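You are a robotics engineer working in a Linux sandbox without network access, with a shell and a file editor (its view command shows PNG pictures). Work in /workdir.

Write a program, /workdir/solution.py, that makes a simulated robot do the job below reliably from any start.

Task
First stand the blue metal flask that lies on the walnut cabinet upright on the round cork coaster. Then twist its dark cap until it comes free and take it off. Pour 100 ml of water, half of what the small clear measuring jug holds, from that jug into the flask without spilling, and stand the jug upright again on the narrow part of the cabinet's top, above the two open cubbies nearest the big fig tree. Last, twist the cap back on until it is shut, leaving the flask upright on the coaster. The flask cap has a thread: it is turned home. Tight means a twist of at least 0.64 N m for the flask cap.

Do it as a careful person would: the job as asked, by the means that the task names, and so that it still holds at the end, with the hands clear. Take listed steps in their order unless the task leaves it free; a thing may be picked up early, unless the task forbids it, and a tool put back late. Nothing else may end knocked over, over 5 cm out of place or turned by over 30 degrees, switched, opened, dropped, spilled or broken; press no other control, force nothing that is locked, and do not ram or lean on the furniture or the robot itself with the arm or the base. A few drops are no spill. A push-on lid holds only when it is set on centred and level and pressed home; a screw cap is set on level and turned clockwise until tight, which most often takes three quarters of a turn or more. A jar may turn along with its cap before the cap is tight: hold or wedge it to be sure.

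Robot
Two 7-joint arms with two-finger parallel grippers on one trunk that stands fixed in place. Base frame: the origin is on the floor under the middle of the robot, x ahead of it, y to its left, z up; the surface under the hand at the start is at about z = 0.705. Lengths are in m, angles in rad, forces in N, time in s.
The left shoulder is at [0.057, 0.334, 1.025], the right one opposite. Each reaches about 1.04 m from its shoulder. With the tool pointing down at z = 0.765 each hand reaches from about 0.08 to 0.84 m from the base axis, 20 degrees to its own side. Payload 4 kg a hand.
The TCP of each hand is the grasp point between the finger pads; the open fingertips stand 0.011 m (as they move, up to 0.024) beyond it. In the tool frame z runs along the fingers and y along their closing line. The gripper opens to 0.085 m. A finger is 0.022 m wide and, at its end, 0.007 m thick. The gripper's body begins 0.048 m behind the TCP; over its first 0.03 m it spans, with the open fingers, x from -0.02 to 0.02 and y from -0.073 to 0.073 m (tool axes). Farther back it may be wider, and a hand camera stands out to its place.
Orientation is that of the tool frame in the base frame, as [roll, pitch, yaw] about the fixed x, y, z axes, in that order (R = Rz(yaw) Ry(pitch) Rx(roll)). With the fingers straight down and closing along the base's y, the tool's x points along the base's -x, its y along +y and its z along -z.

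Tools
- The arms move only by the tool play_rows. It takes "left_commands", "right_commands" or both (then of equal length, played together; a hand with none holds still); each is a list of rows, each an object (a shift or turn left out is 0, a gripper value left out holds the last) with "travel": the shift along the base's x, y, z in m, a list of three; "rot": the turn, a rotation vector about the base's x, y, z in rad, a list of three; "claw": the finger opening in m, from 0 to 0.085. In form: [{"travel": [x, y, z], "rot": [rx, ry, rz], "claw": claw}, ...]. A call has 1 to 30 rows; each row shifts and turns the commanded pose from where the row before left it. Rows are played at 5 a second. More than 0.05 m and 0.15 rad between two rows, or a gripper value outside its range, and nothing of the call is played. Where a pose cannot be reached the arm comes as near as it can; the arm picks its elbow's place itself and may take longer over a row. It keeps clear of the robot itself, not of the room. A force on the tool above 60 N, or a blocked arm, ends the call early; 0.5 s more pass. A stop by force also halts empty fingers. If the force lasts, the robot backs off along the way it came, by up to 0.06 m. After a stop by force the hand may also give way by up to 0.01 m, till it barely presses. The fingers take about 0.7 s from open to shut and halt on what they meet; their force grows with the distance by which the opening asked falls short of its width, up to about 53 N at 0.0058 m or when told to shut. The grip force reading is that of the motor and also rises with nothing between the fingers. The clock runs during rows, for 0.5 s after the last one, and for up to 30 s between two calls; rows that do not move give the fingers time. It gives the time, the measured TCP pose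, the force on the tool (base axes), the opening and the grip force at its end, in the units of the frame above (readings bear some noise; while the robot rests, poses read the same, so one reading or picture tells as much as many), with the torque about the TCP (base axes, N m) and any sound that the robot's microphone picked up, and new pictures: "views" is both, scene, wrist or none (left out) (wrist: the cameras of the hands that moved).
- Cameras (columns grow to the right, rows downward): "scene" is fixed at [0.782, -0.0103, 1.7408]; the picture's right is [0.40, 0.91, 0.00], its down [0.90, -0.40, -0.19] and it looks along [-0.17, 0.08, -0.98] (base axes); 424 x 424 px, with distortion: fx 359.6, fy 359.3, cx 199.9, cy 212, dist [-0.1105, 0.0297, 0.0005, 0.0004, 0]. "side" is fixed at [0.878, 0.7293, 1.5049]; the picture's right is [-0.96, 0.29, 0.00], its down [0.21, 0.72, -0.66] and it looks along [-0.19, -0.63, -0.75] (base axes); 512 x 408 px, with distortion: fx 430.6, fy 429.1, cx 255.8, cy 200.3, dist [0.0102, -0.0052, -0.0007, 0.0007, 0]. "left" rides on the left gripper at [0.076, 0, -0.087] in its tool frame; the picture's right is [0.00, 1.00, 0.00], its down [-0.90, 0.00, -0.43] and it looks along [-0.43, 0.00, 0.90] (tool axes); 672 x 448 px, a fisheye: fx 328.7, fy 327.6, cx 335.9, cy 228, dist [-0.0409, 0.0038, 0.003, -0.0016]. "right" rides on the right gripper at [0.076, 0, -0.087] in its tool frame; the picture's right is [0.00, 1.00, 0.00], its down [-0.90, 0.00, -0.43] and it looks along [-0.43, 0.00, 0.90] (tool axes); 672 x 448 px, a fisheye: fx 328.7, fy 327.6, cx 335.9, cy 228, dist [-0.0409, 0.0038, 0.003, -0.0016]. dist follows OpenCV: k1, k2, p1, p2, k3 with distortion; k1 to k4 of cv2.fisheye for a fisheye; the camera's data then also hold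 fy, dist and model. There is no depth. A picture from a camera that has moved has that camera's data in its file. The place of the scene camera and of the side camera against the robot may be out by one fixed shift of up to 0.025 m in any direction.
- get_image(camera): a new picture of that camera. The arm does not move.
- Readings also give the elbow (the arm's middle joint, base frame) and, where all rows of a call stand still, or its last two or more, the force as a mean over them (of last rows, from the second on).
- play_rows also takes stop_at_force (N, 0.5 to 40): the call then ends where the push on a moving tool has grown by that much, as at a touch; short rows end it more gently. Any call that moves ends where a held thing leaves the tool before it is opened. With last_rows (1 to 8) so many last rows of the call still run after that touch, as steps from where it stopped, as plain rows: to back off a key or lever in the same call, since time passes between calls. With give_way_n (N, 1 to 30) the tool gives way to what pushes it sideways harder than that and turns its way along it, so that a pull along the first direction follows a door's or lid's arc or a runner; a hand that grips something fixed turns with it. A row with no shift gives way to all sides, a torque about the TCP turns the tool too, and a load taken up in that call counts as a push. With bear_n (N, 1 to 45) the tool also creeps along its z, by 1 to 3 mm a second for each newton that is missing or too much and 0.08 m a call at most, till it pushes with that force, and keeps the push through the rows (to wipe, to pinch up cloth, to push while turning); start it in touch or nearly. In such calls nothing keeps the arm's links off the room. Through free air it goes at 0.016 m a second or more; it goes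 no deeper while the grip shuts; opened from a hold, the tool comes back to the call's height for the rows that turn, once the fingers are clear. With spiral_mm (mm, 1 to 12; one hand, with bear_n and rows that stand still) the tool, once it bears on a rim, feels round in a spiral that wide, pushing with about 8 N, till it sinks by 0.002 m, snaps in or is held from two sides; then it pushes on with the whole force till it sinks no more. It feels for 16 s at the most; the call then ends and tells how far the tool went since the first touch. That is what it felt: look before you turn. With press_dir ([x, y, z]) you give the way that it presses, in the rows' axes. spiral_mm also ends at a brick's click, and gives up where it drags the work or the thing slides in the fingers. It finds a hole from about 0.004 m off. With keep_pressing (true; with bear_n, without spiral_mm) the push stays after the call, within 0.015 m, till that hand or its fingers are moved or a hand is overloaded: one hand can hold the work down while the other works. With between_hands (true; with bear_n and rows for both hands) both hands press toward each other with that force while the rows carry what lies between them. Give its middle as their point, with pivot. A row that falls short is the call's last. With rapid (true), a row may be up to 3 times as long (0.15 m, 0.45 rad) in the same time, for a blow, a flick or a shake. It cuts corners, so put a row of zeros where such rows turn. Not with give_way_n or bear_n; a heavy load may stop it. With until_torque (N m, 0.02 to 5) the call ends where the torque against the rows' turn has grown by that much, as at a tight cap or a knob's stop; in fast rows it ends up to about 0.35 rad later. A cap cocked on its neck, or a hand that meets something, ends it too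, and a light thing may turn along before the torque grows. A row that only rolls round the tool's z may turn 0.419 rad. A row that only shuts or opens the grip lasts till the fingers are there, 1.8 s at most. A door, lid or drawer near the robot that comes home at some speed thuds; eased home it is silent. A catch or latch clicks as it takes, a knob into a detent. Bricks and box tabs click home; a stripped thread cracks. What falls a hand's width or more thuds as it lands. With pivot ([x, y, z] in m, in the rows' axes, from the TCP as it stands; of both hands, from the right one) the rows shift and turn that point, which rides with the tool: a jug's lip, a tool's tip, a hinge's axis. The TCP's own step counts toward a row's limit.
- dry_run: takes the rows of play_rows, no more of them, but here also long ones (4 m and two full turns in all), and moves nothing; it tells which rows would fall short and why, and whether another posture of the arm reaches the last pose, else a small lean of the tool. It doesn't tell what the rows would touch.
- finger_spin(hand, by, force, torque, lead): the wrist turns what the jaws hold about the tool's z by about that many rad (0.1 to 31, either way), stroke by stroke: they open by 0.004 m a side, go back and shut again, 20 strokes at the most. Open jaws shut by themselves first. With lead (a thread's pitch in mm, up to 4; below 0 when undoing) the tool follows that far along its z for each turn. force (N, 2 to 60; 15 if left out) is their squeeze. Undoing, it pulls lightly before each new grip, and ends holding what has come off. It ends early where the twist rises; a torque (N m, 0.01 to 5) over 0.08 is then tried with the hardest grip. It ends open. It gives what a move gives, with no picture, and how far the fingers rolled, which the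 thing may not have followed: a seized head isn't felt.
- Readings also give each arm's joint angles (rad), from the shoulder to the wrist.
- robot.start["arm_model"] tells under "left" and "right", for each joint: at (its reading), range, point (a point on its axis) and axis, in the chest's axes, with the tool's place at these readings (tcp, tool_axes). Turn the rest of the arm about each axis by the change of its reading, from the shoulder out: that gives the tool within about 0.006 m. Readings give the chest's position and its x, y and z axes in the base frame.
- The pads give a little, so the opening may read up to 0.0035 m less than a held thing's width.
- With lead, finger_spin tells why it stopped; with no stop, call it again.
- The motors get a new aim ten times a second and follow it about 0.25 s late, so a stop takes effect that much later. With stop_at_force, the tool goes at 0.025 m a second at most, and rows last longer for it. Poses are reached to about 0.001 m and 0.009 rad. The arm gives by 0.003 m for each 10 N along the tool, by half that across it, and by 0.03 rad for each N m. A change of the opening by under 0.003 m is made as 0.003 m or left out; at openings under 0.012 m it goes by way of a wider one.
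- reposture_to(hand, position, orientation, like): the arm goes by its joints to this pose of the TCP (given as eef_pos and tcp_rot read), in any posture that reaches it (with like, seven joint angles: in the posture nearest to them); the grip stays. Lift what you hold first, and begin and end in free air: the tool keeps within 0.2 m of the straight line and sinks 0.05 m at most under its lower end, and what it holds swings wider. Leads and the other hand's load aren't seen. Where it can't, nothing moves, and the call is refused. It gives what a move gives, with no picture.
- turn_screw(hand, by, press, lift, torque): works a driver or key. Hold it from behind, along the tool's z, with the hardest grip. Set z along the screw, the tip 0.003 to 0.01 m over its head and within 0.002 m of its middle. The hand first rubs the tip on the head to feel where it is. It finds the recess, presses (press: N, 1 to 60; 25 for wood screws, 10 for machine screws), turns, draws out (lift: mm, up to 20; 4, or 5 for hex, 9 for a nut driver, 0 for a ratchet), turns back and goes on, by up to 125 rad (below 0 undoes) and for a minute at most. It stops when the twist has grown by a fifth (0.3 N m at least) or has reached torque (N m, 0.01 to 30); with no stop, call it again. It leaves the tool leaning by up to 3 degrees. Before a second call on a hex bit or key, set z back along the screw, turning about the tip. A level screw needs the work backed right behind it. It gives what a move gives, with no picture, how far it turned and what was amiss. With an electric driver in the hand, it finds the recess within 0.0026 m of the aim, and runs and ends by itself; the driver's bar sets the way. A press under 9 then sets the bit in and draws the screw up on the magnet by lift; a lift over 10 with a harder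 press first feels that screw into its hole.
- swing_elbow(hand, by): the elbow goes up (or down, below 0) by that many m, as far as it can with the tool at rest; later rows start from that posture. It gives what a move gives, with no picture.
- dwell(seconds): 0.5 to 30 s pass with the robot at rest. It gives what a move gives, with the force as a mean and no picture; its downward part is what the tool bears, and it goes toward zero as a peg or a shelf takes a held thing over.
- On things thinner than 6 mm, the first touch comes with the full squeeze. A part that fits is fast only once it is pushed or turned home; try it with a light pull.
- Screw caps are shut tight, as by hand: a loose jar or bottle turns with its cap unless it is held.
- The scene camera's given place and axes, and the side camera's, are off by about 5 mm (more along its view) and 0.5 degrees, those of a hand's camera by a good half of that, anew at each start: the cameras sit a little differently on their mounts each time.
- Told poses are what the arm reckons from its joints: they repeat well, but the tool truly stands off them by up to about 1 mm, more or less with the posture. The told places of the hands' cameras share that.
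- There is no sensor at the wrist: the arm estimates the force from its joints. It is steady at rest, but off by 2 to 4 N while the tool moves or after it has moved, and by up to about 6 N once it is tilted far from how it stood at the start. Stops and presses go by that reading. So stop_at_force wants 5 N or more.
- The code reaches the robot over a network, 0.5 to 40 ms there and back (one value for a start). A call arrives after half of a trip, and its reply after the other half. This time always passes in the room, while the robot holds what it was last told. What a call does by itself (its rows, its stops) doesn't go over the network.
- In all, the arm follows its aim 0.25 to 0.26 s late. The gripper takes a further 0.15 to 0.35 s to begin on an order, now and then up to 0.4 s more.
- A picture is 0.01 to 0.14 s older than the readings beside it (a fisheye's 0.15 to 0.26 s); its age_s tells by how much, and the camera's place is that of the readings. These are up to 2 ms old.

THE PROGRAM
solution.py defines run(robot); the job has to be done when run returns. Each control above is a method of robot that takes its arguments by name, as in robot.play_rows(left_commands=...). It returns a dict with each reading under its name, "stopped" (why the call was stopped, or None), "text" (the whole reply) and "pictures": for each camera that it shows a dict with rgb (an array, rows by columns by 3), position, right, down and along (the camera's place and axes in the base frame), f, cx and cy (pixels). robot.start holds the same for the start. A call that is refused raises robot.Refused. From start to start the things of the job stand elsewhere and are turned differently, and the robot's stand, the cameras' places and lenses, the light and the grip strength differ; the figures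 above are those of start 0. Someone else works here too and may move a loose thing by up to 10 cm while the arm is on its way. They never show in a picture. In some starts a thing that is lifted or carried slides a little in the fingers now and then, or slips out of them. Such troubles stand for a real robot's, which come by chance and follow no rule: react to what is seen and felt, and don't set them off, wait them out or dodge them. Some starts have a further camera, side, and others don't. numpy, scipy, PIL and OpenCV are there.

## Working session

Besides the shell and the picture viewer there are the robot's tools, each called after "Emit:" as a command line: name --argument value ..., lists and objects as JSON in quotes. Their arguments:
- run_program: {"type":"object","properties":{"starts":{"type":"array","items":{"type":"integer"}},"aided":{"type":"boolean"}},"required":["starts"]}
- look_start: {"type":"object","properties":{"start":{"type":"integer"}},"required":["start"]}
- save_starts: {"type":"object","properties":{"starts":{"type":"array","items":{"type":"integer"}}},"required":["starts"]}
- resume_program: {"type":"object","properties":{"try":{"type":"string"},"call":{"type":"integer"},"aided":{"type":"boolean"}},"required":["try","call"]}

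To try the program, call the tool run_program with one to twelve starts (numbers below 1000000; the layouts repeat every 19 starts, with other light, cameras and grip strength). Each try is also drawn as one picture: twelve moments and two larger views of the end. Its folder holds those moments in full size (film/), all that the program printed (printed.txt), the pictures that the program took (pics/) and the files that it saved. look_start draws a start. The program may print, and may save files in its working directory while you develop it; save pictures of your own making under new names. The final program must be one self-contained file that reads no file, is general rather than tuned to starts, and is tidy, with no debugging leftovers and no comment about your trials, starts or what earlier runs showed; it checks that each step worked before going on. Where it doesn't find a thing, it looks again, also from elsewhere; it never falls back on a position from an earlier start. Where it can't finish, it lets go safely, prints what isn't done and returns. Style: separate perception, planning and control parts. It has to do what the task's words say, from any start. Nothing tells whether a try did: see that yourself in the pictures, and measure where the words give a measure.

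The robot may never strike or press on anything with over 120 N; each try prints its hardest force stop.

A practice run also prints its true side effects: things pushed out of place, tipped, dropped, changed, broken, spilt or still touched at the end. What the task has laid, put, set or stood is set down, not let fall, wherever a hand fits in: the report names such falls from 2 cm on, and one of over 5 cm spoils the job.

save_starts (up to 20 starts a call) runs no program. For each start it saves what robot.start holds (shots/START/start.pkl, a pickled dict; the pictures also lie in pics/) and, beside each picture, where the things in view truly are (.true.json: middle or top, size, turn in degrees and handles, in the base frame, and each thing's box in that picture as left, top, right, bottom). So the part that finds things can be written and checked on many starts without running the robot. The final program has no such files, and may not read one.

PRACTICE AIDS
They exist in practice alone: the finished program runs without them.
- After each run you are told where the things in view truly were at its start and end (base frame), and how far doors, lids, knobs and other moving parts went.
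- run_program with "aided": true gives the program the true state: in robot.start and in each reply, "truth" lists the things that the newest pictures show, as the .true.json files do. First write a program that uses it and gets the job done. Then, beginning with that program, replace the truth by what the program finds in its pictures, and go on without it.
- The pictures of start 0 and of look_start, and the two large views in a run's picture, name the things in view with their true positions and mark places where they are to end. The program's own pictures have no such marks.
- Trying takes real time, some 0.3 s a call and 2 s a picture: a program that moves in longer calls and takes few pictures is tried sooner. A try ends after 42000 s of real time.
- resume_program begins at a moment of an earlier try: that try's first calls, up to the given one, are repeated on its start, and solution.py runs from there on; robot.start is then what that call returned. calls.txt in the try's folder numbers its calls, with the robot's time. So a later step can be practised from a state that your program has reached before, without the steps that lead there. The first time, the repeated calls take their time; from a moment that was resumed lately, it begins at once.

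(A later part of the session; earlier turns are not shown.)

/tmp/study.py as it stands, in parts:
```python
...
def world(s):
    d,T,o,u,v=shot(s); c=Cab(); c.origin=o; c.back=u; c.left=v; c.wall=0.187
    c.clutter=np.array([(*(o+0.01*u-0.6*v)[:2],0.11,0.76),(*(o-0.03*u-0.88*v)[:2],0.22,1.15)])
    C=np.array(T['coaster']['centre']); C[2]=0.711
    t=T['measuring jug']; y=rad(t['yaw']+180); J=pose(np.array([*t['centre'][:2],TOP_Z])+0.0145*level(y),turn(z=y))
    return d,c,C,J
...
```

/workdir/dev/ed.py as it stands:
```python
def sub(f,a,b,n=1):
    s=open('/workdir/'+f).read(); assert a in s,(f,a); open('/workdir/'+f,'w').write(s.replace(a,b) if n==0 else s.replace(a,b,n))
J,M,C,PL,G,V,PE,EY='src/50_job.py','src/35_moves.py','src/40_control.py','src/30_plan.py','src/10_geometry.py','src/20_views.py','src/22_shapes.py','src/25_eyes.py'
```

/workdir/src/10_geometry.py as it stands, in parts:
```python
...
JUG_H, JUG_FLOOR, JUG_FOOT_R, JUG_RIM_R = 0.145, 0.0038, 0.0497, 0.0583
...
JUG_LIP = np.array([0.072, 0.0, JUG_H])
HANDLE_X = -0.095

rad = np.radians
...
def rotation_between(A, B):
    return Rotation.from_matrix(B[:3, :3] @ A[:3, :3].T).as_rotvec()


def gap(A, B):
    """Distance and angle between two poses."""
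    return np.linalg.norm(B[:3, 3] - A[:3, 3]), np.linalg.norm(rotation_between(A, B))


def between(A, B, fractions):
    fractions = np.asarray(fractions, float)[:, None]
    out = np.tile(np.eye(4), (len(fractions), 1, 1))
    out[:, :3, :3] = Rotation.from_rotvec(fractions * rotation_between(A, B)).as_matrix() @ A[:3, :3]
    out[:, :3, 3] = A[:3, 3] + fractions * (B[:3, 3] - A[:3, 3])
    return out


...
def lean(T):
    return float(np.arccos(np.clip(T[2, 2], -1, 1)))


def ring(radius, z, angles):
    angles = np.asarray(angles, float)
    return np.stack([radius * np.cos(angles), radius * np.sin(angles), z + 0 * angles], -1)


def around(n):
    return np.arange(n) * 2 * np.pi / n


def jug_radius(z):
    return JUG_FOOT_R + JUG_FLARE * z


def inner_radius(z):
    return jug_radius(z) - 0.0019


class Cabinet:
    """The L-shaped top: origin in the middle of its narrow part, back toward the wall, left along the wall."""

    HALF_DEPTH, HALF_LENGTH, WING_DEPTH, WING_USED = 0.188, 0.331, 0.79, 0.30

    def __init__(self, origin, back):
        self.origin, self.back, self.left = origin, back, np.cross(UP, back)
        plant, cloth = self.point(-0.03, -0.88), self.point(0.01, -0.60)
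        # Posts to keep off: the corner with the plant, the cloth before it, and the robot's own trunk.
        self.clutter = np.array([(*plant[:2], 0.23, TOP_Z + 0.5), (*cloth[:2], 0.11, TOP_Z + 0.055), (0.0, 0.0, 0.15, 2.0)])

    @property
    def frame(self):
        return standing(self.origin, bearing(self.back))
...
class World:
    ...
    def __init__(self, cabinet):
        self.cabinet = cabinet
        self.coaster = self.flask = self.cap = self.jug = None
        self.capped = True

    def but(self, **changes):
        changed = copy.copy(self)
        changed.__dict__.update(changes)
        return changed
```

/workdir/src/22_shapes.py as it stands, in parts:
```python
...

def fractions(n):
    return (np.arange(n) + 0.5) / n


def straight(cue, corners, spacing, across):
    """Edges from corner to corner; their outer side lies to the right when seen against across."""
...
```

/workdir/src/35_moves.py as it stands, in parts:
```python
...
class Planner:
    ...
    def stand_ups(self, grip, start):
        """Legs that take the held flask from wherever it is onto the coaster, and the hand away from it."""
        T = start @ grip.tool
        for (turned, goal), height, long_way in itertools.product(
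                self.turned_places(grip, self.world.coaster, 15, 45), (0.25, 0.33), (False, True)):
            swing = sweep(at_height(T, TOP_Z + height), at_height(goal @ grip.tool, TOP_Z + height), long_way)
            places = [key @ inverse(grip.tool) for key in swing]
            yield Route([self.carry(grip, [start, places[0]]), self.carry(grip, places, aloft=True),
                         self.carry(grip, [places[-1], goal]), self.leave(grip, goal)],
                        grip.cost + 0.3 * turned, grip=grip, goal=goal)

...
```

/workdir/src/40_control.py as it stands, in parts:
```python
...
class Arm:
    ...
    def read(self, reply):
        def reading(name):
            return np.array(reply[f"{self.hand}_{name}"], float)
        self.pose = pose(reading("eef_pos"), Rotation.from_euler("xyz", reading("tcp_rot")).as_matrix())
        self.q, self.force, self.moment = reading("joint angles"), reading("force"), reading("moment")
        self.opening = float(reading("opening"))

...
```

```bash
cd /workdir && cat dev/aided.py dev/mock.py dev/mocks.sh dev/ed.py dev/torque.py
```

```text
# ---- development only: truth in place of perception, and a log of views ----
import pickle, time as _time
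DEV_LOG=[]
class Spy:
    def __init__(s, robot):
        s.r=robot; s.start=robot.start; s.Refused=robot.Refused; s.truth={}; s.t=0; s.n=0; s.note(robot.start); s.prev={}; s.arms={}
    def note(s, rep):
        if isinstance(rep.get('truth'),list):
            for t in rep['truth']: s.truth[t['name']]=t
        s.t=rep.get('time_s',s.t)
    def __getattr__(s, name):
        f=getattr(s.r,name)
        def call(**kw):
            rep=f(**kw); s.note(rep); s.n+=1
            if name!='get_image':
                h=kw.get('hand') or ('left' if 'left_commands' in kw else 'right')
                rows=kw.get(h+'_commands',[])
                ch=''
                for k,t in s.truth.items():
                    if 'centre' in t:
                        v=(tuple(t['centre']),t.get('yaw',0),t.get('tilt',0))
                        if s.prev.get(k)!=v: ch+=' %s%s y%.0f t%d'%(k.split()[-1],t['centre'],v[1],v[2])
                        s.prev[k]=v
                Tt=pose(rep[h+'_eef_pos'],Rotation.from_euler('xyz',rep[h+'_tcp_rot']).as_matrix()); a=s.arms.get(h)
                if a and a.grip and 'flask cap' in s.truth:
                    t=s.truth[dict(jug='measuring jug',cap='flask cap',flask='vacuum flask')[a.grip.thing]]
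                    E=Tt@inverse(a.grip.tool); c=apply(E,dict(jug=(-0.0145,0,0.0725),cap=(0,0,0.0205),flask=(0,0,0.1015))[a.grip.thing])
                    ch=' HELD %s d%s dt%d'%(a.grip.thing,np.round(1000*(np.array(t['centre'])-c)@Tt[:3,:3]).astype(int).tolist(),t['tilt']-np.degrees(lean(E)))+(' dy%d'%np.degrees(wrap(rad(t['yaw'])-bearing(-E[:3,0]))) if a.grip.thing=='jug' else '')+' |'+ch
                if a and rows: ch=' lag%s'%np.round(1000*(Tt[:3,3]-a.aim[:3,3]-sum(np.array(r.get('travel',[0,0,0.])) for r in rows))).astype(int).tolist()+ch
                print('  #%d t%.1f %s %s n%d %s o%.4f F%s M%s%s%s q%s |%s'%(s.n,s.t,name[:4],h[0],len(rows),rep[h+'_eef_pos'],rep[h+'_opening'],rep[h+'_force'],rep[h+'_moment'],' STOP '+str(rep['stopped']) if rep['stopped'] else '',''.join(' SOUND '+str(rep[k]) for k in rep if 'sound' in k),np.round(rep[h+'_joint angles'],2).tolist(),ch))
            return rep
        return call
def true_pose(T, thing, world=None):
    if thing=='coaster': return np.array([*T['coaster']['centre'][:2],TOP_Z+COASTER_H])
    if thing=='jug':
        t=T['measuring jug']; y=rad(t['yaw']+180); return standing(np.array([*t['centre'][:2],t['foot_top_z'][0] if t['foot_top_z'][0]>0.708 else TOP_Z])+0.0145*level(y),y)
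    if thing=='cap' and 'flask cap' not in T: return None
    if thing=='cap': return standing([*T['flask cap']['centre'][:2],TOP_Z])
    F=T['vacuum flask']; c=np.array(F['centre'])
    if F['tilt']>45:
        a=level(rad(F['yaw']+90)); return pose(c-0.1015*a,np.column_stack([-UP,np.cross(a,-UP),a]))
    z=c[2]-0.1015
    return standing([c[0],c[1],TOP_Z+COASTER_H if abs(z-0.711)<0.0025 else TOP_Z if abs(z-TOP_Z)<0.0025 else z])
class Eyes:
    def __init__(s, robot, arms): s.robot,s.arms=robot,arms; robot.arms=arms; s.cameras=list(robot.start['pictures']); s.log('start',None,robot.start['pictures'])
    def log(s, tag, guess, pics, hand=None):
        if not isinstance(pics,dict): pics={c:s.robot.get_image(camera=c)['pictures'].get(c) for c in pics}
        if not any(p is not None for p in pics.values()): return
        k=len(DEV_LOG); DEV_LOG.append(tag); print('  look',k,tag,list(pics))
        with open('look%03d.pkl'%k,'wb') as f:
            pickle.dump(dict(tag=tag,guess=guess,hand=hand,truth=dict(s.robot.truth),t=s.robot.t,pics={c:dict(p,rgb=cv2.imencode('.png',p['rgb'])[1]) for c,p in pics.items()},
                arms={h:dict(pose=a.pose,q=a.q,opening=a.opening,grip=a.grip and (a.grip.thing,a.grip.tool)) for h,a in s.arms.items()}),f)
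    def cabinet(s):
        T=s.robot.truth; F=T['vacuum flask']; u=level(rad(F['yaw']-96)); o=np.array([*F['centre'][:2],TOP_Z])+0.047*u-0.0135*np.cross(UP,u)
        return Cabinet(o,u,[(*(o+0.01*u-0.6*np.cross(UP,u))[:2],0.11,0.76)])
    def locate(s, thing, world, cameras):
        if cameras: s.log('locate '+thing,getattr(world,thing),cameras)
        return true_pose(s.robot.truth,thing)
    def track(s, thing, world, arm):
        s.log('track '+thing,arm.held,list(HANDS),arm.hand)
        return None
_run=run
def run(robot):
    t0=_time.time()
    try: _run(Spy(robot))
    finally: print('real %.0f s'%(_time.time()-t0))
"""kinematic stand-in for the robot, to try the job's logic offline"""
import sys,io,contextlib,time,traceback; sys.path.insert(0,'/workdir/dev')
from data import shot
for f in ('src/00_head','src/10_geometry','src/30_plan','src/35_moves','src/40_control','src/50_job','dev/aided'): exec(compile(open(f'/workdir/{f}.py').read(),f'/workdir/{f}.py','exec'))
class Refused(Exception): pass
class Mock:
    Refused=Refused
    def __init__(s,k,rnd=None):
        d,T,o,u,v=shot(k); s.T=T; s.ch={h:Chain(d,h) for h in HANDS}; s.t=0
        s.q={h:np.array(d[h+'_joint angles']) for h in HANDS}; s.aim={h:s.fk(h) for h in HANDS}; s.op={h:0.085 for h in HANDS}; s.held={h:None for h in HANDS}
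        s.P={'flask':true_pose(T,'flask'),'jug':true_pose(T,'jug')}; s.C=true_pose(T,'coaster'); s.screw=0.0
        if rnd is not None:
            cab=Cabinet(o,u)
            while True:
                C=cab.point(rnd.uniform(-0.137,0.11),rnd.uniform(-0.3,-0.1)); J=cab.point(rnd.uniform(-0.12,0.12),rnd.uniform(-0.34,-0.18)); y=rnd.uniform(-np.pi,np.pi)
                H=J-0.1*level(y)
                if np.linalg.norm(C-J)>0.14 and np.linalg.norm(C-H)>0.075 and (H-o)@u<0.18 and (J+0.071*level(y)-o)@u<0.19: break
            s.C=C+COASTER_H*UP; s.P['jug']=standing(J,y)
        s.P['cap']=cap_seat(s.P['flask']); s.start=dict(d,**s.reply()); s.start['pictures']={c:None for c in d['pictures']}
    def fk(s,h): return s.ch[h].forward(s.q[h][None])[0][0]
    def reply(s,stopped=None):
        r=dict(stopped=stopped,time_s=s.t,pictures={})
        for h in HANDS:
            T=s.fk(h); r.update({h+'_eef_pos':T[:3,3].round(4).tolist(),h+'_tcp_rot':Rotation.from_matrix(T[:3,:3]).as_euler('xyz').tolist(),h+'_joint angles':s.q[h].tolist(),h+'_opening':s.op[h],h+'_moment':[0,0,0],
               h+'_force':[0,0,-8 if s.held[h] and s.held[h][0]=='cap' and s.screw<rad(500) and (T@s.held[h][1])[2,3]-s.P['cap'][2,3]>0.004 else 0]})
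        F,J=s.P['flask'],s.P['jug']; jc=apply(J,(-0.0145,0,0.0725))
        r['truth']=[dict(name='vacuum flask',centre=apply(F,(0,0,0.1015)).round(4).tolist(),yaw=np.degrees(bearing(F[:3,2]))-90,tilt=np.degrees(lean(F))),dict(name='flask cap',centre=apply(s.P['cap'],(0,0,0.02)).round(4).tolist(),yaw=0,tilt=0),
            dict(name='coaster',centre=s.C.tolist(),yaw=0,tilt=0),dict(name='measuring jug',centre=jc.round(4).tolist(),yaw=np.degrees(bearing(-J[:3,0])),tilt=np.degrees(lean(J)),foot_top_z=[J[2,3],0]),s.T['narrow walnut top']]
        return r
    def carry(s,h):
        if s.held[h]:
            n,G=s.held[h]; new=s.fk(h)@G
            if n=='cap' and np.linalg.norm(new[:3,3]-cap_seat(s.P['flask'])[:3,3])<0.012:
                d=wrap(bearing(new[:3,0])-bearing(s.P['cap'][:3,0])); s.screw=min(s.screw+d,rad(520))
                if s.screw<rad(500): new=pose(cap_seat(s.P['flask'])[:3,3]+LEAD*s.screw*UP,new[:3,:3])
            if n=='flask' and s.screw<rad(500): s.P['cap']=new@inverse(s.P['flask'])@s.P['cap']
            s.P[n]=new
    def play_rows(s,left_commands=None,right_commands=None,until_torque=None,**kw):
        h='left' if left_commands else 'right'; rows=left_commands or right_commands; assert len(rows)<=30
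        for r in rows:
            tr,ro=np.array(r.get('travel',[0,0,0.])),np.array(r.get('rot',[0,0,0.])); assert np.linalg.norm(tr)<=0.05 and np.linalg.norm(ro)<=0.15,r
            s.aim[h]=pose(s.aim[h][:3,3]+tr,turn(*ro)@s.aim[h][:3,:3]); s.q[h]=s.ch[h].solve(s.q[h][None],s.aim[h],4)[0][0]; s.t+=0.2; s.carry(h)
            if until_torque and s.screw<0: s.aim[h]=s.fk(h); return s.reply('torque')
            if 'claw' in r:
                s.t+=1; s.op[h]=r['claw']; T=s.fk(h); p=T[:3,3]
                if r['claw']>0: s.held[h]=None; continue
                c,f,j=(apply(inverse(s.P[n]),p) for n in ('cap','flask','jug'))
                n,w=('cap',0.065) if np.hypot(*c[:2])<0.02 and 0<c[2]<0.04 else ('flask',0.065) if np.hypot(*f[:2])<0.02 and 0<f[2]<0.18 else ('jug',0.0072) if abs(np.hypot(*j[:2])-0.057)<0.008 else ('jug',0.01 if abs(T[:3,1]@s.P['jug'][:3,0])>0.7 else 0.021) if abs(j[0]+0.095)<0.012 and abs(j[1])<0.012 else (None,0)
                s.op[h]=w; s.held[h]=n and (n,inverse(T)@s.P[n])
        s.t+=0.5; return s.reply()
    def reposture_to(s,hand,position,orientation,like):
        T=pose(position,Rotation.from_euler('xyz',orientation).as_matrix()); q,miss,_=s.ch[hand].solve(np.array([like]),T,6); assert miss[0]<2e-3
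        s.q[hand]=q[0]; s.aim[hand]=T; s.t+=4; s.carry(hand); return s.reply()
    def dwell(s,seconds): s.t+=seconds; return s.reply()
    def get_image(s,camera): return s.reply()
if __name__=='__main__':
    for a in sys.argv[1:]:
        if a=='-v': continue
        k=int(a); m=Mock(k%19,np.random.default_rng(k) if k>=19 else None); out=io.StringIO(); t0=time.time()
        with contextlib.redirect_stdout(out):
            try: run(m)
            except Exception: print(traceback.format_exc())
        L=out.getvalue().splitlines()
        if '-v' in sys.argv: print('\n'.join(l[:170] for l in L))
        print(k,'sim %.0f real %.0f repo %d'%(m.t,time.time()-t0,sum(' repo ' in l for l in L)),[l for l in L if not l.startswith(('  #','pull','stroke','set on','real','turned','  look'))],flush=True)
#!/bin/bash
# mocks.sh from to
export OMP_NUM_THREADS=1 OPENBLAS_NUM_THREADS=1; cd /workdir
python3 dev/mock.py $(seq $1 2 $2) > /tmp/s1.txt 2>&1 &
python3 dev/mock.py $(seq $(($1+1)) 2 $2) > /tmp/s2.txt 2>&1; wait
cat /tmp/s1.txt /tmp/s2.txt | sort -n | cut -c1-${3:-330}
def sub(f,a,b,n=1):
    s=open('/workdir/'+f).read(); assert a in s,(f,a); open('/workdir/'+f,'w').write(s.replace(a,b) if n==0 else s.replace(a,b,n))
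J,M,C,PL,G,V,PE,EY='src/50_job.py','src/35_moves.py','src/40_control.py','src/30_plan.py','src/10_geometry.py','src/20_views.py','src/22_shapes.py','src/25_eyes.py'
import sys,re,glob; sys.path.insert(0,'/workdir/dev')
from data import shot
for f in ('src/00_head','src/10_geometry','src/30_plan'): exec(open(f'/workdir/{f}.py').read())
d=shot(0)[0]; ch={h:Chain(d,h) for h in HANDS}
def tau(h,q):
    T,p,a=(x[0] for x in ch[h].forward(np.array([q])))
    S,E,W=p[1],p[3],p[5]; z=T[:3,2]; u=unit(E-S); f=unit(W-E)
    M=[(1.1636,S+0.0996*u),(1.1636,S+0.328*u),(0.93,E+0.0755*f),(0.678,E+0.272*f),(0.678,W+0.0455*z),(0.5,W+0.136*z),(1.1,W+0.23*z)]
    lev=lambda x,j: np.cross(x-p[j],-UP)@a[j]
    return [sum(9.81*m*lev(x,j) for m,x in M[k:]) for j,k in ((1,0),(2,1),(3,2),(4,3),(5,4))],[lev(T[:3,3],j) for j in (1,2,3,4,5)]
if __name__=='__main__':
  for f in sorted(glob.glob('/workdir/runs/01[23]*/printed.txt')):
    L=open(f).read().splitlines()
    for i,l in enumerate(L):
        if l.startswith('pull'):
            w,df,lag=map(float,l.split()[1:]); m=L[i-1]; h='left' if ' play l' in m else 'right'
            q=eval(re.search(r' q(\[.*?\])',m)[1]); F=eval(re.search(r' F(\[.*?\])',m)[1]); t,lv=tau(h,q)
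            print(f[14:25],h[0],'tg %.1f lever %.2f dF %.1f F %.1f tot %.1f / %.1f lag %.1f w %.1f'%(t[0],lv[0],df,F[2],t[0]-df*lv[0],t[0]-F[2]*lv[0],lag*1e3,w*1e3),np.round(t[1:],1))
```

```bash
cd /workdir && ls runs | tail -30; ls runs/014_start19 | head -20; for r in runs/01[34]_start*; do echo == $r; grep -E "^(set on|stroke|turned|Stopped|[a-z_]+:)" $r/printed.txt | cut -c1-210; done | head -190
```

```text
002_start0
003_start0
004_start0
005_start0
006_start0
007_start0
008_start0
009_start0
010_start0
011_start19
011_start21
011_start24
012_start19
012_start21
012_start24
013_start39
013_start41
013_start42
013_start44
013_start45
013_start47
013_start48
013_start50
013_start51
013_start53
013_start55
013_start56
014_start24
014_start43
014_start56
== runs/013_start39
turned 400.0
open_flask: the left hand did not get where it should: stopped in row 6 (left hand): the arm was blocked; the commanded pose is now the measured one
open_flask: the left hand finds no way
open_flask: the left hand finds no way
Stopped: the left hand finds no way. Not done: take off its cap; pour 100 ml into it; stand the jug on the narrow top; shut the flask.
== runs/013_start41
== runs/013_start42
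stand_flask: the flask does not stand on the coaster
open_flask: the right arm could not change its posture: it found no way there; nothing moved
turned 500.00000000000006
shut_flask: the left arm could not change its posture: it found no way there; nothing moved
shut_flask: the left hand cannot reach the cap
shut_flask: the left hand cannot reach the cap
Stopped: the left hand cannot reach the cap. Not done: shut the flask.
== runs/013_start44
== runs/013_start45
== runs/013_start47
turned 175.0
open_flask: the left hand did not get where it should: stopped in row 6 (left hand): the arm was blocked; the commanded pose is now the measured one
open_flask: the left hand finds no way
open_flask: the left hand finds no way
Stopped: the left hand finds no way. Not done: take off its cap; pour 100 ml into it; stand the jug on the narrow top; shut the flask.
== runs/013_start48
turned 175.0
open_flask: the left hand did not get where it should: stopped in row 6 (left hand): the arm was blocked; the commanded pose is now the measured one
open_flask: the left hand finds no way
open_flask: the left hand finds no way
Stopped: the left hand finds no way. Not done: take off its cap; pour 100 ml into it; stand the jug on the narrow top; shut the flask.
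== runs/013_start50
turned 540.0
set on None [-1.3 -1.3  6.2] -0.0007000000000000339
stroke None 90.0437775416709 0.03 -0.12 [ 1.8  0.  -1.4]
stroke None 180.06896610537245 0.10000000000000003 0.07999999999999999 [0.8 0.5 0.6]
stroke None 270.06236533261153 -0.18000000000000002 -0.11000000000000001 [0.9 0.4 1.2]
stroke None 360.17628166534627 0.08000000000000002 0.13 [2.  0.4 0.7]
stroke None 448.9783218471616 0.71 -0.67 [-1.1  0.5  3.5]
stroke stopped in row 3 (right hand): the torque grew by the amount asked; the commanded pose is now the measured one 457.5144658236479 -0.29999999999999993 0.37 [-1.8 -1.6  1.7]
shut_flask: the right hand finds no way
shut_flask: the right hand cannot reach the cap
shut_flask: the right hand cannot reach the cap
Stopped: the right hand cannot reach the cap. Not done: shut the flask.
== runs/013_start51
stand_flask: the flask does not stand on the coaster
stand_flask: the flask is out of reach
stand_flask: the flask is out of reach
Stopped: the flask is out of reach. Not done: stand the flask on the coaster; take off its cap; pour 100 ml into it; stand the jug on the narrow top; shut the flask.
== runs/013_start53
turned 540.0
set on stopped in row 8 (left hand): the force on the tool changed by as much as was asked; the commanded pose now lies on the row's line, as far along as the tool got [ 1.8 -0.9  0. ] 0.01870000000000005
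stroke None 89.68489521226458 -0.04999999999999999 -0.030000000000000006 [ 0.7 -2.1  4.8]
stroke None 179.47877226579763 0.01999999999999999 0.12000000000000001 [-0.7  0.   4.3]
stroke None 269.31951089879277 -0.020000000000000018 0.14 [0.1 0.4 2.3]
stroke None 359.12838513224585 0.32 -0.19 [-0.4  0.5  3.6]
stroke None 448.4551027429169 0.16 -0.23 [0.2 0.8 3.6]
stroke stopped in row 5 (left hand): the torque grew by the amount asked; the commanded pose is now the measured one 466.85992235161865 0.15 0.07999999999999999 [ 1.3 -1.3  3.3]
== runs/013_start55
== runs/013_start56
turned 540.0
put_jug_away: the right hand did not get where it should: out of reach
put_jug_away: the right hand did not get where it should: out of reach
put_jug_away: the right hand did not get where it should: out of reach
Stopped: the right hand did not get where it should: out of reach. Not done: stand the jug on the narrow top; shut the flask.
== runs/014_start24
== runs/014_start43
== runs/014_start56ls: cannot access 'runs/014_start19': No such file or directory
```

```bash
cd /workdir && cat dev/pl.py dev/t_trk.py dev/t_w.py dev/data.py dev/looks.py
```

```text
"""loads the program's parts for offline work"""
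import sys,glob,os; sys.path.insert(0,'/workdir/dev')
for f in sorted(glob.glob('/workdir/src/[0-9]*.py')): exec(compile(open(f).read(),f,'exec'))
from starts import tool,shots
from data import shot
from looks import load,all_looks
from sheet import sheet
import time,pickle
np.set_printoptions(precision=4,suppress=True,linewidth=220)
def told(p): return pose(p['position'],Rotation.from_matrix(np.array([p['right'],p['down'],p['along']]).T).as_matrix())
def unproject(v,uv):
    uv=np.asarray(uv,float); xy=(uv-v.centre)/v.focal; rd=np.linalg.norm(xy,axis=-1); th=rd.copy()
    for _ in range(15): th=rd/np.polyval([*v.dist[::-1],1],th**2)
    return np.concatenate([xy*(np.sin(th)/rd)[...,None],np.cos(th)[...,None]],-1)@v.place[:3,:3].T
def draw(view,shape,T,k=1,box=None,img=None,col=(255,255,0),ticks=False):
    o=Outline(view,shape,T[None]); 
    im=cv2.resize(np.clip(view.rgb,0,255).astype(np.uint8),None,fx=k,fy=k,interpolation=cv2.INTER_CUBIC) if img is None else img
    r=np.tanh(o.responses(np.array([-.5,0,.5]),1.5)[0].max(-1))
    for p,n,s,q in zip(o.pixels[0],o.normals[0],o.shown[0],r):
        if not np.isfinite(p).all(): continue
        c=tuple(int(x) for x in np.rint((p+.5)*k-.5))
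        cv2.circle(im,c,0 if k<2 else 1,(col if q>0.5 else (255,0,0)) if s else (0,0,255),-1)
        if ticks: cv2.line(im,c,tuple(int(x) for x in c+n*5),(255,0,255))
    if box:
        P=o.pixels[0]*k; c=(P.min(0)+P.max(0))/2; x0,y0=np.clip(c-np.array(box)/2,0,np.maximum(np.array(im.shape[1::-1])-box,0)).astype(int); im=im[y0:y0+box[1],x0:x0+box[0]]
    return im
MOUNT=pose(CAMERA_AT,np.column_stack([[0,1,0],np.cross(CAMERA_ALONG,[0,1,0]),CAMERA_ALONG]))
import functools
def mount_of(p):
    f=Fit([View(p,MOUNT)],lambda x:(finger_edges,nudged(np.eye(4),x,MOUNT)),[.002,.002,.0035]+[.004]*3)
    return inverse(f.pose)@MOUNT
@functools.cache
def mounts(run):
    d=load(run+'/look000.pkl'); return {h:mount_of(d['pics'][h]) for h in HANDS}
def hview(f,h,d=None):
    d=d or load(f); return View(d['pics'][h],d['arms'][h]['pose']@mounts(os.path.dirname(f))[h])
_src=open('/workdir/dev/aided.py').read(); exec(_src[_src.index('def true_pose'):_src.index('class Eyes')])
def ortho(v,T,ex,ey,o,w,h,res,gain=2.2,step=0.01):
    a=np.arange(w[0],w[1],res); b=np.arange(h[1],h[0],-res)
    P=np.asarray(o,float)+a[None,:,None]*np.asarray(ex)+b[:,None,None]*np.asarray(ey)
    im=np.clip(v.colours(v.project(P@T[:3,:3].T+T[:3,3]))*gain,0,255).astype(np.uint8).copy()
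    for x in np.arange(np.ceil(w[0]/step)*step,w[1],step):
        i=int(round((x-w[0])/res))
        if round(x*1000)%20==0: cv2.putText(im,'%d'%round(x*1000),(i-10,im.shape[0]-4),0,0.35,(255,255,0))
        for y in np.arange(np.ceil(h[0]/step)*step,h[1],step):
            j=int(round((h[1]-y)/res)); cv2.circle(im,(i,j),0,(255,255,0),-1)
            if x<w[0]+step: cv2.putText(im,'%d'%round(y*1000),(2,j+3),0,0.35,(255,255,0))
    return im
from t_loc import *
CEN=dict(jug=(-0.0145,0,0.0725),cap=(0,0,0.0205),flask=(0,0,0.1015)); NM=dict(jug='measuring jug',cap='flask cap',flask='vacuum flask')
def terr(th,P,t,Tt):
    if P is None: return 'None'
    s='%s dt%.1f'%(np.round(1000*(apply(P,CEN[th])-np.array(t['centre']))@Tt[:3,:3]).astype(int).tolist(),np.degrees(lean(P))-t['tilt'])
    return s+(' dy%.0f'%np.degrees(wrap(bearing(-P[:3,0])-rad(t['yaw']))) if th=='jug' else '')
if __name__=='__main__':
  want=sys.argv[1]
  for f in sorted(glob.glob('/workdir/runs/01[234]_start*/look*.pkl')):
    d=load(f)
    if d['tag']!='track '+want: continue
    e,W,T=setup(f,d); th=want; arm=e.arms[d['hand']]; t=T[NM[th]]
    if th=='flask': W.flask=None
    out='%s %s t%d blind %s'%(f[14:-4],d['hand'][0],t['tilt'],terr(th,arm.held,t,arm.pose))
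    for cams in ([d['hand']],[h for h in HANDS if h in d['pics']]):
        t0=time.time(); e.track(th,W,arm,cams); r=e.last; out+=' | %s %.2f n%d e%s'%(terr(th,r.pose,t,arm.pose),r.score,r.count,(r.errors[[0,2,4]]*[1e3,1e3,57]).round(1).tolist())
    print(out,'%.1fs'%(time.time()-t0),flush=True)
from t_trk import *
ims=[]
for f in sorted(glob.glob('/workdir/runs/01[234]_start*/look*.pkl'),key=lambda f:(f.split('start')[1][:2],f)):
    d=load(f)
    if d['tag']!='locate jug' or len(d['pics'])>1: continue
    e,W,T=setup(f,d); cam=list(d['pics'])[0]; vs=e.views([cam],W,'jug'); r=e.fit_on_top('jug',W,vs,true_pose(T,'jug'))
    c=apply(inverse(r.pose),vs[0].place[:3,3]); 
    print(f[14:-4],'elev %.0f az %.0f d %.2f'%(np.degrees(np.arctan2(c[2]-0.03,np.hypot(*c[:2]))),np.degrees(bearing(c)),np.linalg.norm(c)),'water %.1f +- %.1f dz %.1f'%(30+r.values[6]*1e3,r.errors[6]*1e3,r.values[2]*1e3))
    if len(ims)<12 and c[2]<0.25:
        v=vs[0]; P=v.project(apply(r.pose,(0,0,0.02))).astype(int); im=draw(v,e.shape('jug',W,np.array([0.03+r.values[6]]),r.pose[None]),r.pose,k=3); 
        x0,y0=np.clip(P*3-[240,200],0,None); ims.append((np.clip(im[y0:y0+400,x0:x0+480]*1.3,0,255).astype(np.uint8),f[14:-4]))
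sheet(ims,4)
import pickle, json, glob, numpy as np
def shot(s):
    d=pickle.load(open(f'/workdir/shots/{s}/start.pkl','rb')); T={}
    for f in glob.glob(f'/workdir/shots/{s}/pics/*.true.json'):
        for t in json.load(open(f))['things']: T[t['name']]=t
    F=T['vacuum flask']; yaw=np.radians(F['yaw']-96); u=np.array([np.cos(yaw),np.sin(yaw),0]); v=np.array([-u[1],u[0],0])
    o=np.array(F['centre'])+0.047*u-0.0135*v; o[2]=0.705
    T.setdefault('narrow walnut top',dict(name='narrow walnut top',top=o.tolist(),yaw=np.degrees(yaw)-90))
    a=np.radians(F['yaw']+90); T.setdefault('flask cap',dict(name='flask cap',centre=(np.array(F['centre'])+0.0995*np.array([np.cos(a),np.sin(a),0])).tolist(),yaw=F['yaw'],tilt=90))
    return d,T,o,u,v
import pickle,glob,cv2,numpy as np
def load(f):
    d=pickle.load(open(f,'rb'))
    for c,p in d['pics'].items():
        p['rgb']=cv2.imdecode(p['rgb'],1)
    return d
def all_looks(pat='/workdir/runs/01[2-9]_start*/'):
    for r in sorted(glob.glob(pat)):
        for f in sorted(glob.glob(r+'look*.pkl')): yield f
```

```bash
cd /workdir
python3 - <<'P'
import sys; sys.path.insert(0,'dev')
from ed import *
sub(G,'''def between(A, B, fractions):''','''def differs(A, B, distance, angle):
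    return max(np.divide(gap(A, B), (distance, angle))) > 1


def between(A, B, fractions):''')
sub(G,'''def around(n):
    return np.arange(n) * 2 * np.pi / n
''','''def around(n):
    return np.arange(n) * 2 * np.pi / n


def fractions(n):
    return (np.arange(n) + 0.5) / n


def span(a, b):
    """Distance between two points as seen from above."""
    return np.linalg.norm((a - b)[..., :2], axis=-1)
''')
sub(PE,'''def fractions(n):
    return (np.arange(n) + 0.5) / n


''','')
sub(G,'''def between(A, B, fractions):
    fractions = np.asarray(fractions, float)[:, None]
    out = np.tile(np.eye(4), (len(fractions), 1, 1))
    out[:, :3, :3] = Rotation.from_rotvec(fractions * rotation_between(A, B)).as_matrix() @ A[:3, :3]
    out[:, :3, 3] = A[:3, 3] + fractions * (B[:3, 3] - A[:3, 3])''','''def between(A, B, parts):
    parts = np.asarray(parts, float)[:, None]
    out = np.tile(np.eye(4), (len(parts), 1, 1))
    out[:, :3, :3] = Rotation.from_rotvec(parts * rotation_between(A, B)).as_matrix() @ A[:3, :3]
    out[:, :3, 3] = A[:3, 3] + parts * (B[:3, 3] - A[:3, 3])''')
sub(G,'''def ring(radius, z, angles):''','''def lies(T):
    return lean(T) > rad(45)


def ring(radius, z, angles):''')
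sub(G,'''    return jug_radius(z) - 0.0019
''','''    return jug_radius(z) - 0.0019


def volume_to(height):
    """Water (ml) in the upright jug when it stands this high."""
    low, high = inner_radius(JUG_FLOOR), inner_radius(height)
    return 1e6 * np.pi * (height - JUG_FLOOR) * (low ** 2 + low * high + high ** 2) / 3


def volume_kept(tilt):
    """The most water (ml) that the jug keeps at this tilt: what lies below the level of its spout."""
    z = JUG_FLOOR + (JUG_H - JUG_FLOOR) * fractions(200)
    shore = np.clip((SPILL_X - (JUG_H - z) / np.tan(tilt)) / inner_radius(z), -1, 1)
    sections = inner_radius(z) ** 2 * (np.arccos(shore) - shore * np.sqrt(1 - shore ** 2))
    return 1e6 * sections.mean() * (JUG_H - JUG_FLOOR)
''')
sub(G,'''HANDLE_X = -0.095
''','''SPILL_X, HANDLE_X, HANDLE_SLANT = 0.0564, -0.095, 0.036
''')
sub(G,'''        self.capped = True

''','''        self.capped = True

    @property
    def seat(self):
        """The middle of the coaster's upper face."""
        return self.coaster[:3, 3]

''')
for f in (EY,PL,M):
    s=open(f).read()
    import re
    s=re.sub(r'lean\(([\w.]+)\) > rad\(45\)',r'lies(\1)',s)
    open(f,'w').write(s)
sub(M,'self.world.coaster','self.world.seat',0)
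P
grep -n "rad(45)" src/*.py; grep -n "coaster" src/25_eyes.py src/35_moves.py
```

```text
src/10_geometry.py:139:    return lean(T) > rad(45)
src/50_job.py:88:        self.look_at(arm, self.world.coaster, distances, (48, 38, 58, 28), rad(45), keep_off)
src/25_eyes.py:15:    """An upright flask here, on the coaster or beside it."""
src/25_eyes.py:16:    raised = world.coaster is not None and np.linalg.norm((foot - world.coaster)[:2]) < COASTER_R
src/25_eyes.py:26:    return at_height(standing(place[:3, 3], (thing == "jug") * bearing(place[:3, 0])), TOP_Z + (thing == "coaster") * COASTER_H)
src/25_eyes.py:106:        return {"coaster": coaster_edges, "cap": cap_edges,
src/25_eyes.py:132:            test, height = {"coaster": (is_cork, COASTER_H), "cap": (is_dark, CAP_H), "jug": (is_pale, self.water)}[thing]
src/25_eyes.py:134:            return [pose(spot + (thing == "coaster") * COASTER_H * UP) for spot in spots[coloured(test, *probes)]]
src/35_moves.py:123:        """Legs that take the held flask from wherever it is onto the coaster, and the hand away from it."""
src/35_moves.py:134:        """Take the flask, lying or standing, and stand it on the coaster."""
```

```bash
cd /workdir && grep -n -B8 -A8 "^put_jug_away" runs/013_start56/printed.txt | cut -c1-250 | head -50; ls runs | head -3; ls -d runs/014*; tail -30 runs/014_start56/printed.txt 2>/dev/null | cut -c1-220
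```

```text
98-  look 16 track jug ['left', 'right']
99-  #100 t203.9 play r n16 [0.8093, -0.2058, 1.0285] o0.0096 F[5.2, 2.0, -6.3] M[-0.2, -0.12, -0.38] q[-0.35, 0.92, -0.9, 1.78, -0.37, -0.87, 1.78] | HELD jug d[-22, 0, 9] dt2 dy2 | jug[0.807, -0.182, 0.942] y-65 t52
100-  look 17 track jug ['left', 'right']
101-  #103 t207.9 play r n16 [0.8375, -0.2738, 0.9006] o0.0096 F[4.2, 4.9, -3.2] M[-0.71, 0.36, -0.62] q[-0.7, 1.37, -1.2, 1.6, -0.22, -0.42, 1.44] | HELD jug d[-23, 0, 9] dt2 dy1 | jug[0.813, -0.197, 0.861] y-66 t3
102-  #104 t212.8 play r n9 [0.9256, -0.2251, 0.9001] o0.0096 F[3.7, 2.9, -4.3] M[-0.68, 0.3, -0.39] q[-0.4, 1.36, -1.11, 1.3, -0.4, -0.51, 1.43] | HELD jug d[-22, 1, 10] dt3 dy1 | jug[0.914, -0.146, 0.861] y-75 t4
103-  look 18 track jug ['left', 'right']
104-  #107 t216.0 play r n13 [0.9275, -0.2294, 0.8133] o0.0099 F[1.4, 0.8, 10.6] M[0.48, 0.28, -0.36] q[-0.43, 1.6, -1.19, 1.25, -0.11, -0.53, 1.36] | HELD jug d[-22, 0, 8] dt-1 dy2 | jug[0.915, -0.148, 0.778] y-74 t1
105-  #108 t217.1 play r n3 [0.9288, -0.2294, 0.8131] o0.0099 F[-0.2, 0.3, 20.1] M[1.33, -0.07, -0.63] q[-0.42, 1.59, -1.18, 1.24, -0.13, -0.55, 1.36] | HELD jug d[-22, 0, 5] dt-1 dy4 | jug[0.915, -0.149, 0.778] y-73 t0
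106:put_jug_away: the right hand did not get where it should: out of reach
107-  #109 t221.2 play r n5 [0.9236, -0.2216, 0.8222] o0.0099 F[5.8, 2.0, 1.5] M[0.3, -0.29, -0.88] q[-0.39, 1.51, -1.12, 1.26, -0.28, -0.56, 1.43] | HELD jug d[-22, -1, 11] dt1 dy1 | jug[0.913, -0.142, 0.781] y-76 t4
108-  #110 t222.6 play r n4 [0.9235, -0.2223, 0.8345] o0.0096 F[2.7, 5.8, -4.7] M[-0.69, 0.14, -0.82] q[-0.4, 1.5, -1.12, 1.28, -0.26, -0.55, 1.42] | HELD jug d[-21, 0, 10] dt2 dy1 | jug[0.912, -0.143, 0.794] y-75 t4
109:put_jug_away: the right hand did not get where it should: out of reach
110-  #111 t226.6 play r n5 [0.9262, -0.2258, 0.843] o0.0096 F[2.7, 5.0, -3.9] M[-0.73, 0.23, -0.68] q[-0.41, 1.49, -1.13, 1.27, -0.26, -0.54, 1.4] | HELD jug d[-22, 0, 10] dt1 dy1 | jug[0.915, -0.146, 0.804] y-75 t2
111-  look 19 track jug ['left', 'right']
112-  #114 t228.5 play r n6 [0.9284, -0.2289, 0.8129] o0.0099 F[2.3, 0.6, 9.1] M[0.23, 0.9, -0.41] q[-0.42, 1.58, -1.18, 1.24, -0.15, -0.53, 1.37] | HELD jug d[-22, -1, 9] dt-1 dy1 | jug[0.917, -0.147, 0.777] y-75 t0
113-  #115 t229.7 play r n3 [0.9287, -0.2288, 0.8127] o0.0099 F[1.7, 0.3, 19.6] M[1.24, -0.09, -0.74] q[-0.42, 1.6, -1.2, 1.24, -0.14, -0.54, 1.39] | HELD jug d[-20, -1, 9] dt-1 dy2 | jug[0.918, -0.147, 0.778] y-75 t0
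114:put_jug_away: the right hand did not get where it should: out of reach
115-Stopped: the right hand did not get where it should: out of reach. Not done: stand the jug on the narrow top; shut the flask.
116-real 537 s
002_start0
003_start0
004_start0
runs/014_start24
runs/014_start43
runs/014_start56
  #35 t77.1 play r n19 [0.6976, -0.3177, 1.0297] o0.0315 F[3.4, 4.8, -2.4] M[-0.53, -0.1, -0.97] q[0.7, 0.54, 0.64, 2.1, -0.47, -0.57, -0.03] | lag[1, 0, 3] jug[0.819, -0.268, 0.777] y-106 t0
  #36 t81.2 play r n18 [0.7409, -0.0129, 0.9848] o0.0321 F[3.1, 2.3, -0.3] M[-0.21, 0.31, -0.23] q[0.57, 0.72, 0.21, 1.81, 0.11, -0.61, -0.21] | lag[1, 0, 3]
  #37 t82.9 play r n6 [0.7402, -0.0132, 1.036] o0.0321 F[3.7, 4.2, -3.0] M[-0.17, -0.02, -0.52] q[0.56, 0.62, 0.2, 1.78, 0.14, -0.48, -0.22] | lag[1, 0, 4]
PROBE empty 0.75 tg 21.8 lever 0.74 out lag 2.7 F -0.3; up lag 3.9 F -3.0 in 1.7 s
  #38 t84.8 play r n6 [0.7406, -0.0136, 0.9845] o0.0315 F[2.7, 4.6, 0.9] M[-0.5, 0.46, -0.5] q[0.58, 0.72, 0.22, 1.81, 0.12, -0.61, -0.22] | lag[1, -1, 2]
  #39 t86.6 play r n6 [0.8036, 0.0161, 0.9851] o0.0321 F[3.3, 3.8, -2.0] M[-0.19, 0.09, -0.52] q[0.55, 0.82, 0.19, 1.55, 0.14, -0.45, -0.25] | lag[0, -1, 3]
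  #40 t88.3 play r n6 [0.8037, 0.0164, 1.0364] o0.0321 F[4.9, 3.9, -1.8] M[-0.21, 0.15, -0.31] q[0.53, 0.74, 0.16, 1.51, 0.18, -0.34, -0.26] | lag[1, 0, 4]
PROBE empty 0.82 tg 24.7 lever 0.82 out lag 3.0 F -2.0; up lag 4.3 F -1.8 in 1.7 s
  #41 t90.0 play r n6 [0.8035, 0.0161, 0.9851] o0.0315 F[3.5, 4.4, 1.5] M[-0.26, 0.62, -0.36] q[0.54, 0.82, 0.18, 1.55, 0.14, -0.45, -0.24] | lag[0, -1, 3]
  #42 t91.5 play r n4 [0.8399, 0.033, 0.9849] o0.0321 F[3.5, 4.3, -1.2] M[-0.31, 0.28, -0.32] q[0.52, 0.89, 0.16, 1.38, 0.15, -0.36, -0.26] | lag[1, -1, 3]
  #43 t93.3 play r n6 [0.84, 0.033, 1.0356] o0.0321 F[3.7, 2.5, -1.5] M[-0.21, 0.3, -0.32] q[0.5, 0.82, 0.12, 1.34, 0.18, -0.25, -0.26] | lag[1, -1, 4]
PROBE empty 0.86 tg 26.4 lever 0.86 out lag 2.8 F -1.2; up lag 3.5 F -1.5 in 1.8 s
  #44 t95.0 play r n6 [0.84, 0.0331, 0.985] o0.0315 F[5.4, 3.0, 2.1] M[-0.39, 0.59, -0.22] q[0.53, 0.89, 0.18, 1.38, 0.17, -0.36, -0.28] | lag[1, 0, 3]
  #45 t96.3 play r n4 [0.8677, 0.0453, 0.9851] o0.0315 F[3.2, 2.3, 0.6] M[-0.32, 0.35, -0.16] q[0.51, 0.95, 0.15, 1.24, 0.19, -0.28, -0.29] | lag[1, -1, 3]
  #46 t98.1 play r n6 [0.8671, 0.0455, 1.0353] o0.0321 F[4.1, 3.0, -1.2] M[-0.1, 0.27, -0.3] q[0.48, 0.88, 0.1, 1.2, 0.22, -0.17, -0.29] | lag[1, -1, 3]
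PROBE empty 0.89 tg 27.7 lever 0.89 out lag 3.0 F 0.6; up lag 3.2 F -1.2 in 1.8 s
  #47 t99.8 play r n6 [0.8671, 0.046, 0.9854] o0.0315 F[4.7, 4.3, 1.2] M[-0.45, 0.66, -0.33] q[0.51, 0.95, 0.15, 1.24, 0.18, -0.28, -0.28] | lag[1, 0, 3]
  #48 t101.2 play r n4 [0.8944, 0.0577, 0.9852] o0.0321 F[2.3, 3.2, -1.7] M[-0.29, 0.14, -0.3] q[0.48, 1.01, 0.11, 1.09, 0.21, -0.19, -0.29] | lag[1, -1, 3]
  #49 t102.9 play r n6 [0.8944, 0.058, 1.0353] o0.0321 F[3.2, 3.9, -0.4] M[-0.26, 0.42, -0.49] q[0.46, 0.95, 0.06, 1.05, 0.24, -0.09, -0.28] | lag[1, -1, 3]
PROBE empty 0.92 tg 28.9 lever 0.92 out lag 3.1 F -1.7; up lag 3.2 F -0.4 in 1.7 s
  #50 t104.6 play r n6 [0.8942, 0.0582, 0.9845] o0.0321 F[5.2, 4.0, 0.3] M[-0.31, 0.43, -0.35] q[0.48, 1.01, 0.11, 1.09, 0.2, -0.19, -0.28] | lag[0, -1, 2]
  #51 t106.0 play r n4 [0.9215, 0.0702, 0.9851] o0.0315 F[2.9, 3.0, -1.1] M[-0.39, 0.18, -0.37] q[0.46, 1.09, 0.06, 0.92, 0.23, -0.09, -0.27] | lag[1, -1, 3]
  #52 t107.7 play r n6 [0.9212, 0.0707, 1.0352] o0.0315 F[3.5, 3.5, -1.9] M[-0.2, 0.07, -0.46] q[0.44, 1.03, 0.0, 0.87, 0.25, 0.01, -0.25] | lag[0, -1, 3]
PROBE empty 0.95 tg 30.2 lever 0.95 out lag 3.0 F -1.1; up lag 3.1 F -1.9 in 1.7 s
  #53 t109.4 play r n6 [0.9214, 0.0708, 0.9852] o0.0315 F[4.0, 5.4, 1.0] M[-0.48, 0.6, -0.44] q[0.46, 1.09, 0.06, 0.92, 0.22, -0.09, -0.27] | lag[0, -1, 3]
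  #54 t110.8 play r n4 [0.9488, 0.0828, 0.9854] o0.0315 F[4.4, 4.2, -0.5] M[-0.26, 0.42, -0.41] q[0.43, 1.18, -0.02, 0.7, 0.26, 0.04, -0.24] | lag[1, -1, 3]
  #55 t112.5 play r n6 [0.9489, 0.0836, 1.035] o0.0321 F[5.3, 4.9, -1.8] M[-0.33, 0.23, -0.53] q[0.41, 1.14, -0.08, 0.64, 0.26, 0.14, -0.2] | lag[1, -1, 3]
PROBE empty 0.98 tg 31.5 lever 0.98 out lag 3.3 F -0.5; up lag 2.9 F -1.8 in 1.7 s
  #56 t114.2 play r n6 [0.9488, 0.0838, 0.9847] o0.0321 F[3.7, 4.3, 0.2] M[-0.34, 0.5, -0.26] q[0.43, 1.18, -0.01, 0.7, 0.25, 0.03, -0.23] | lag[1, 0, 3]
real 149 s
```

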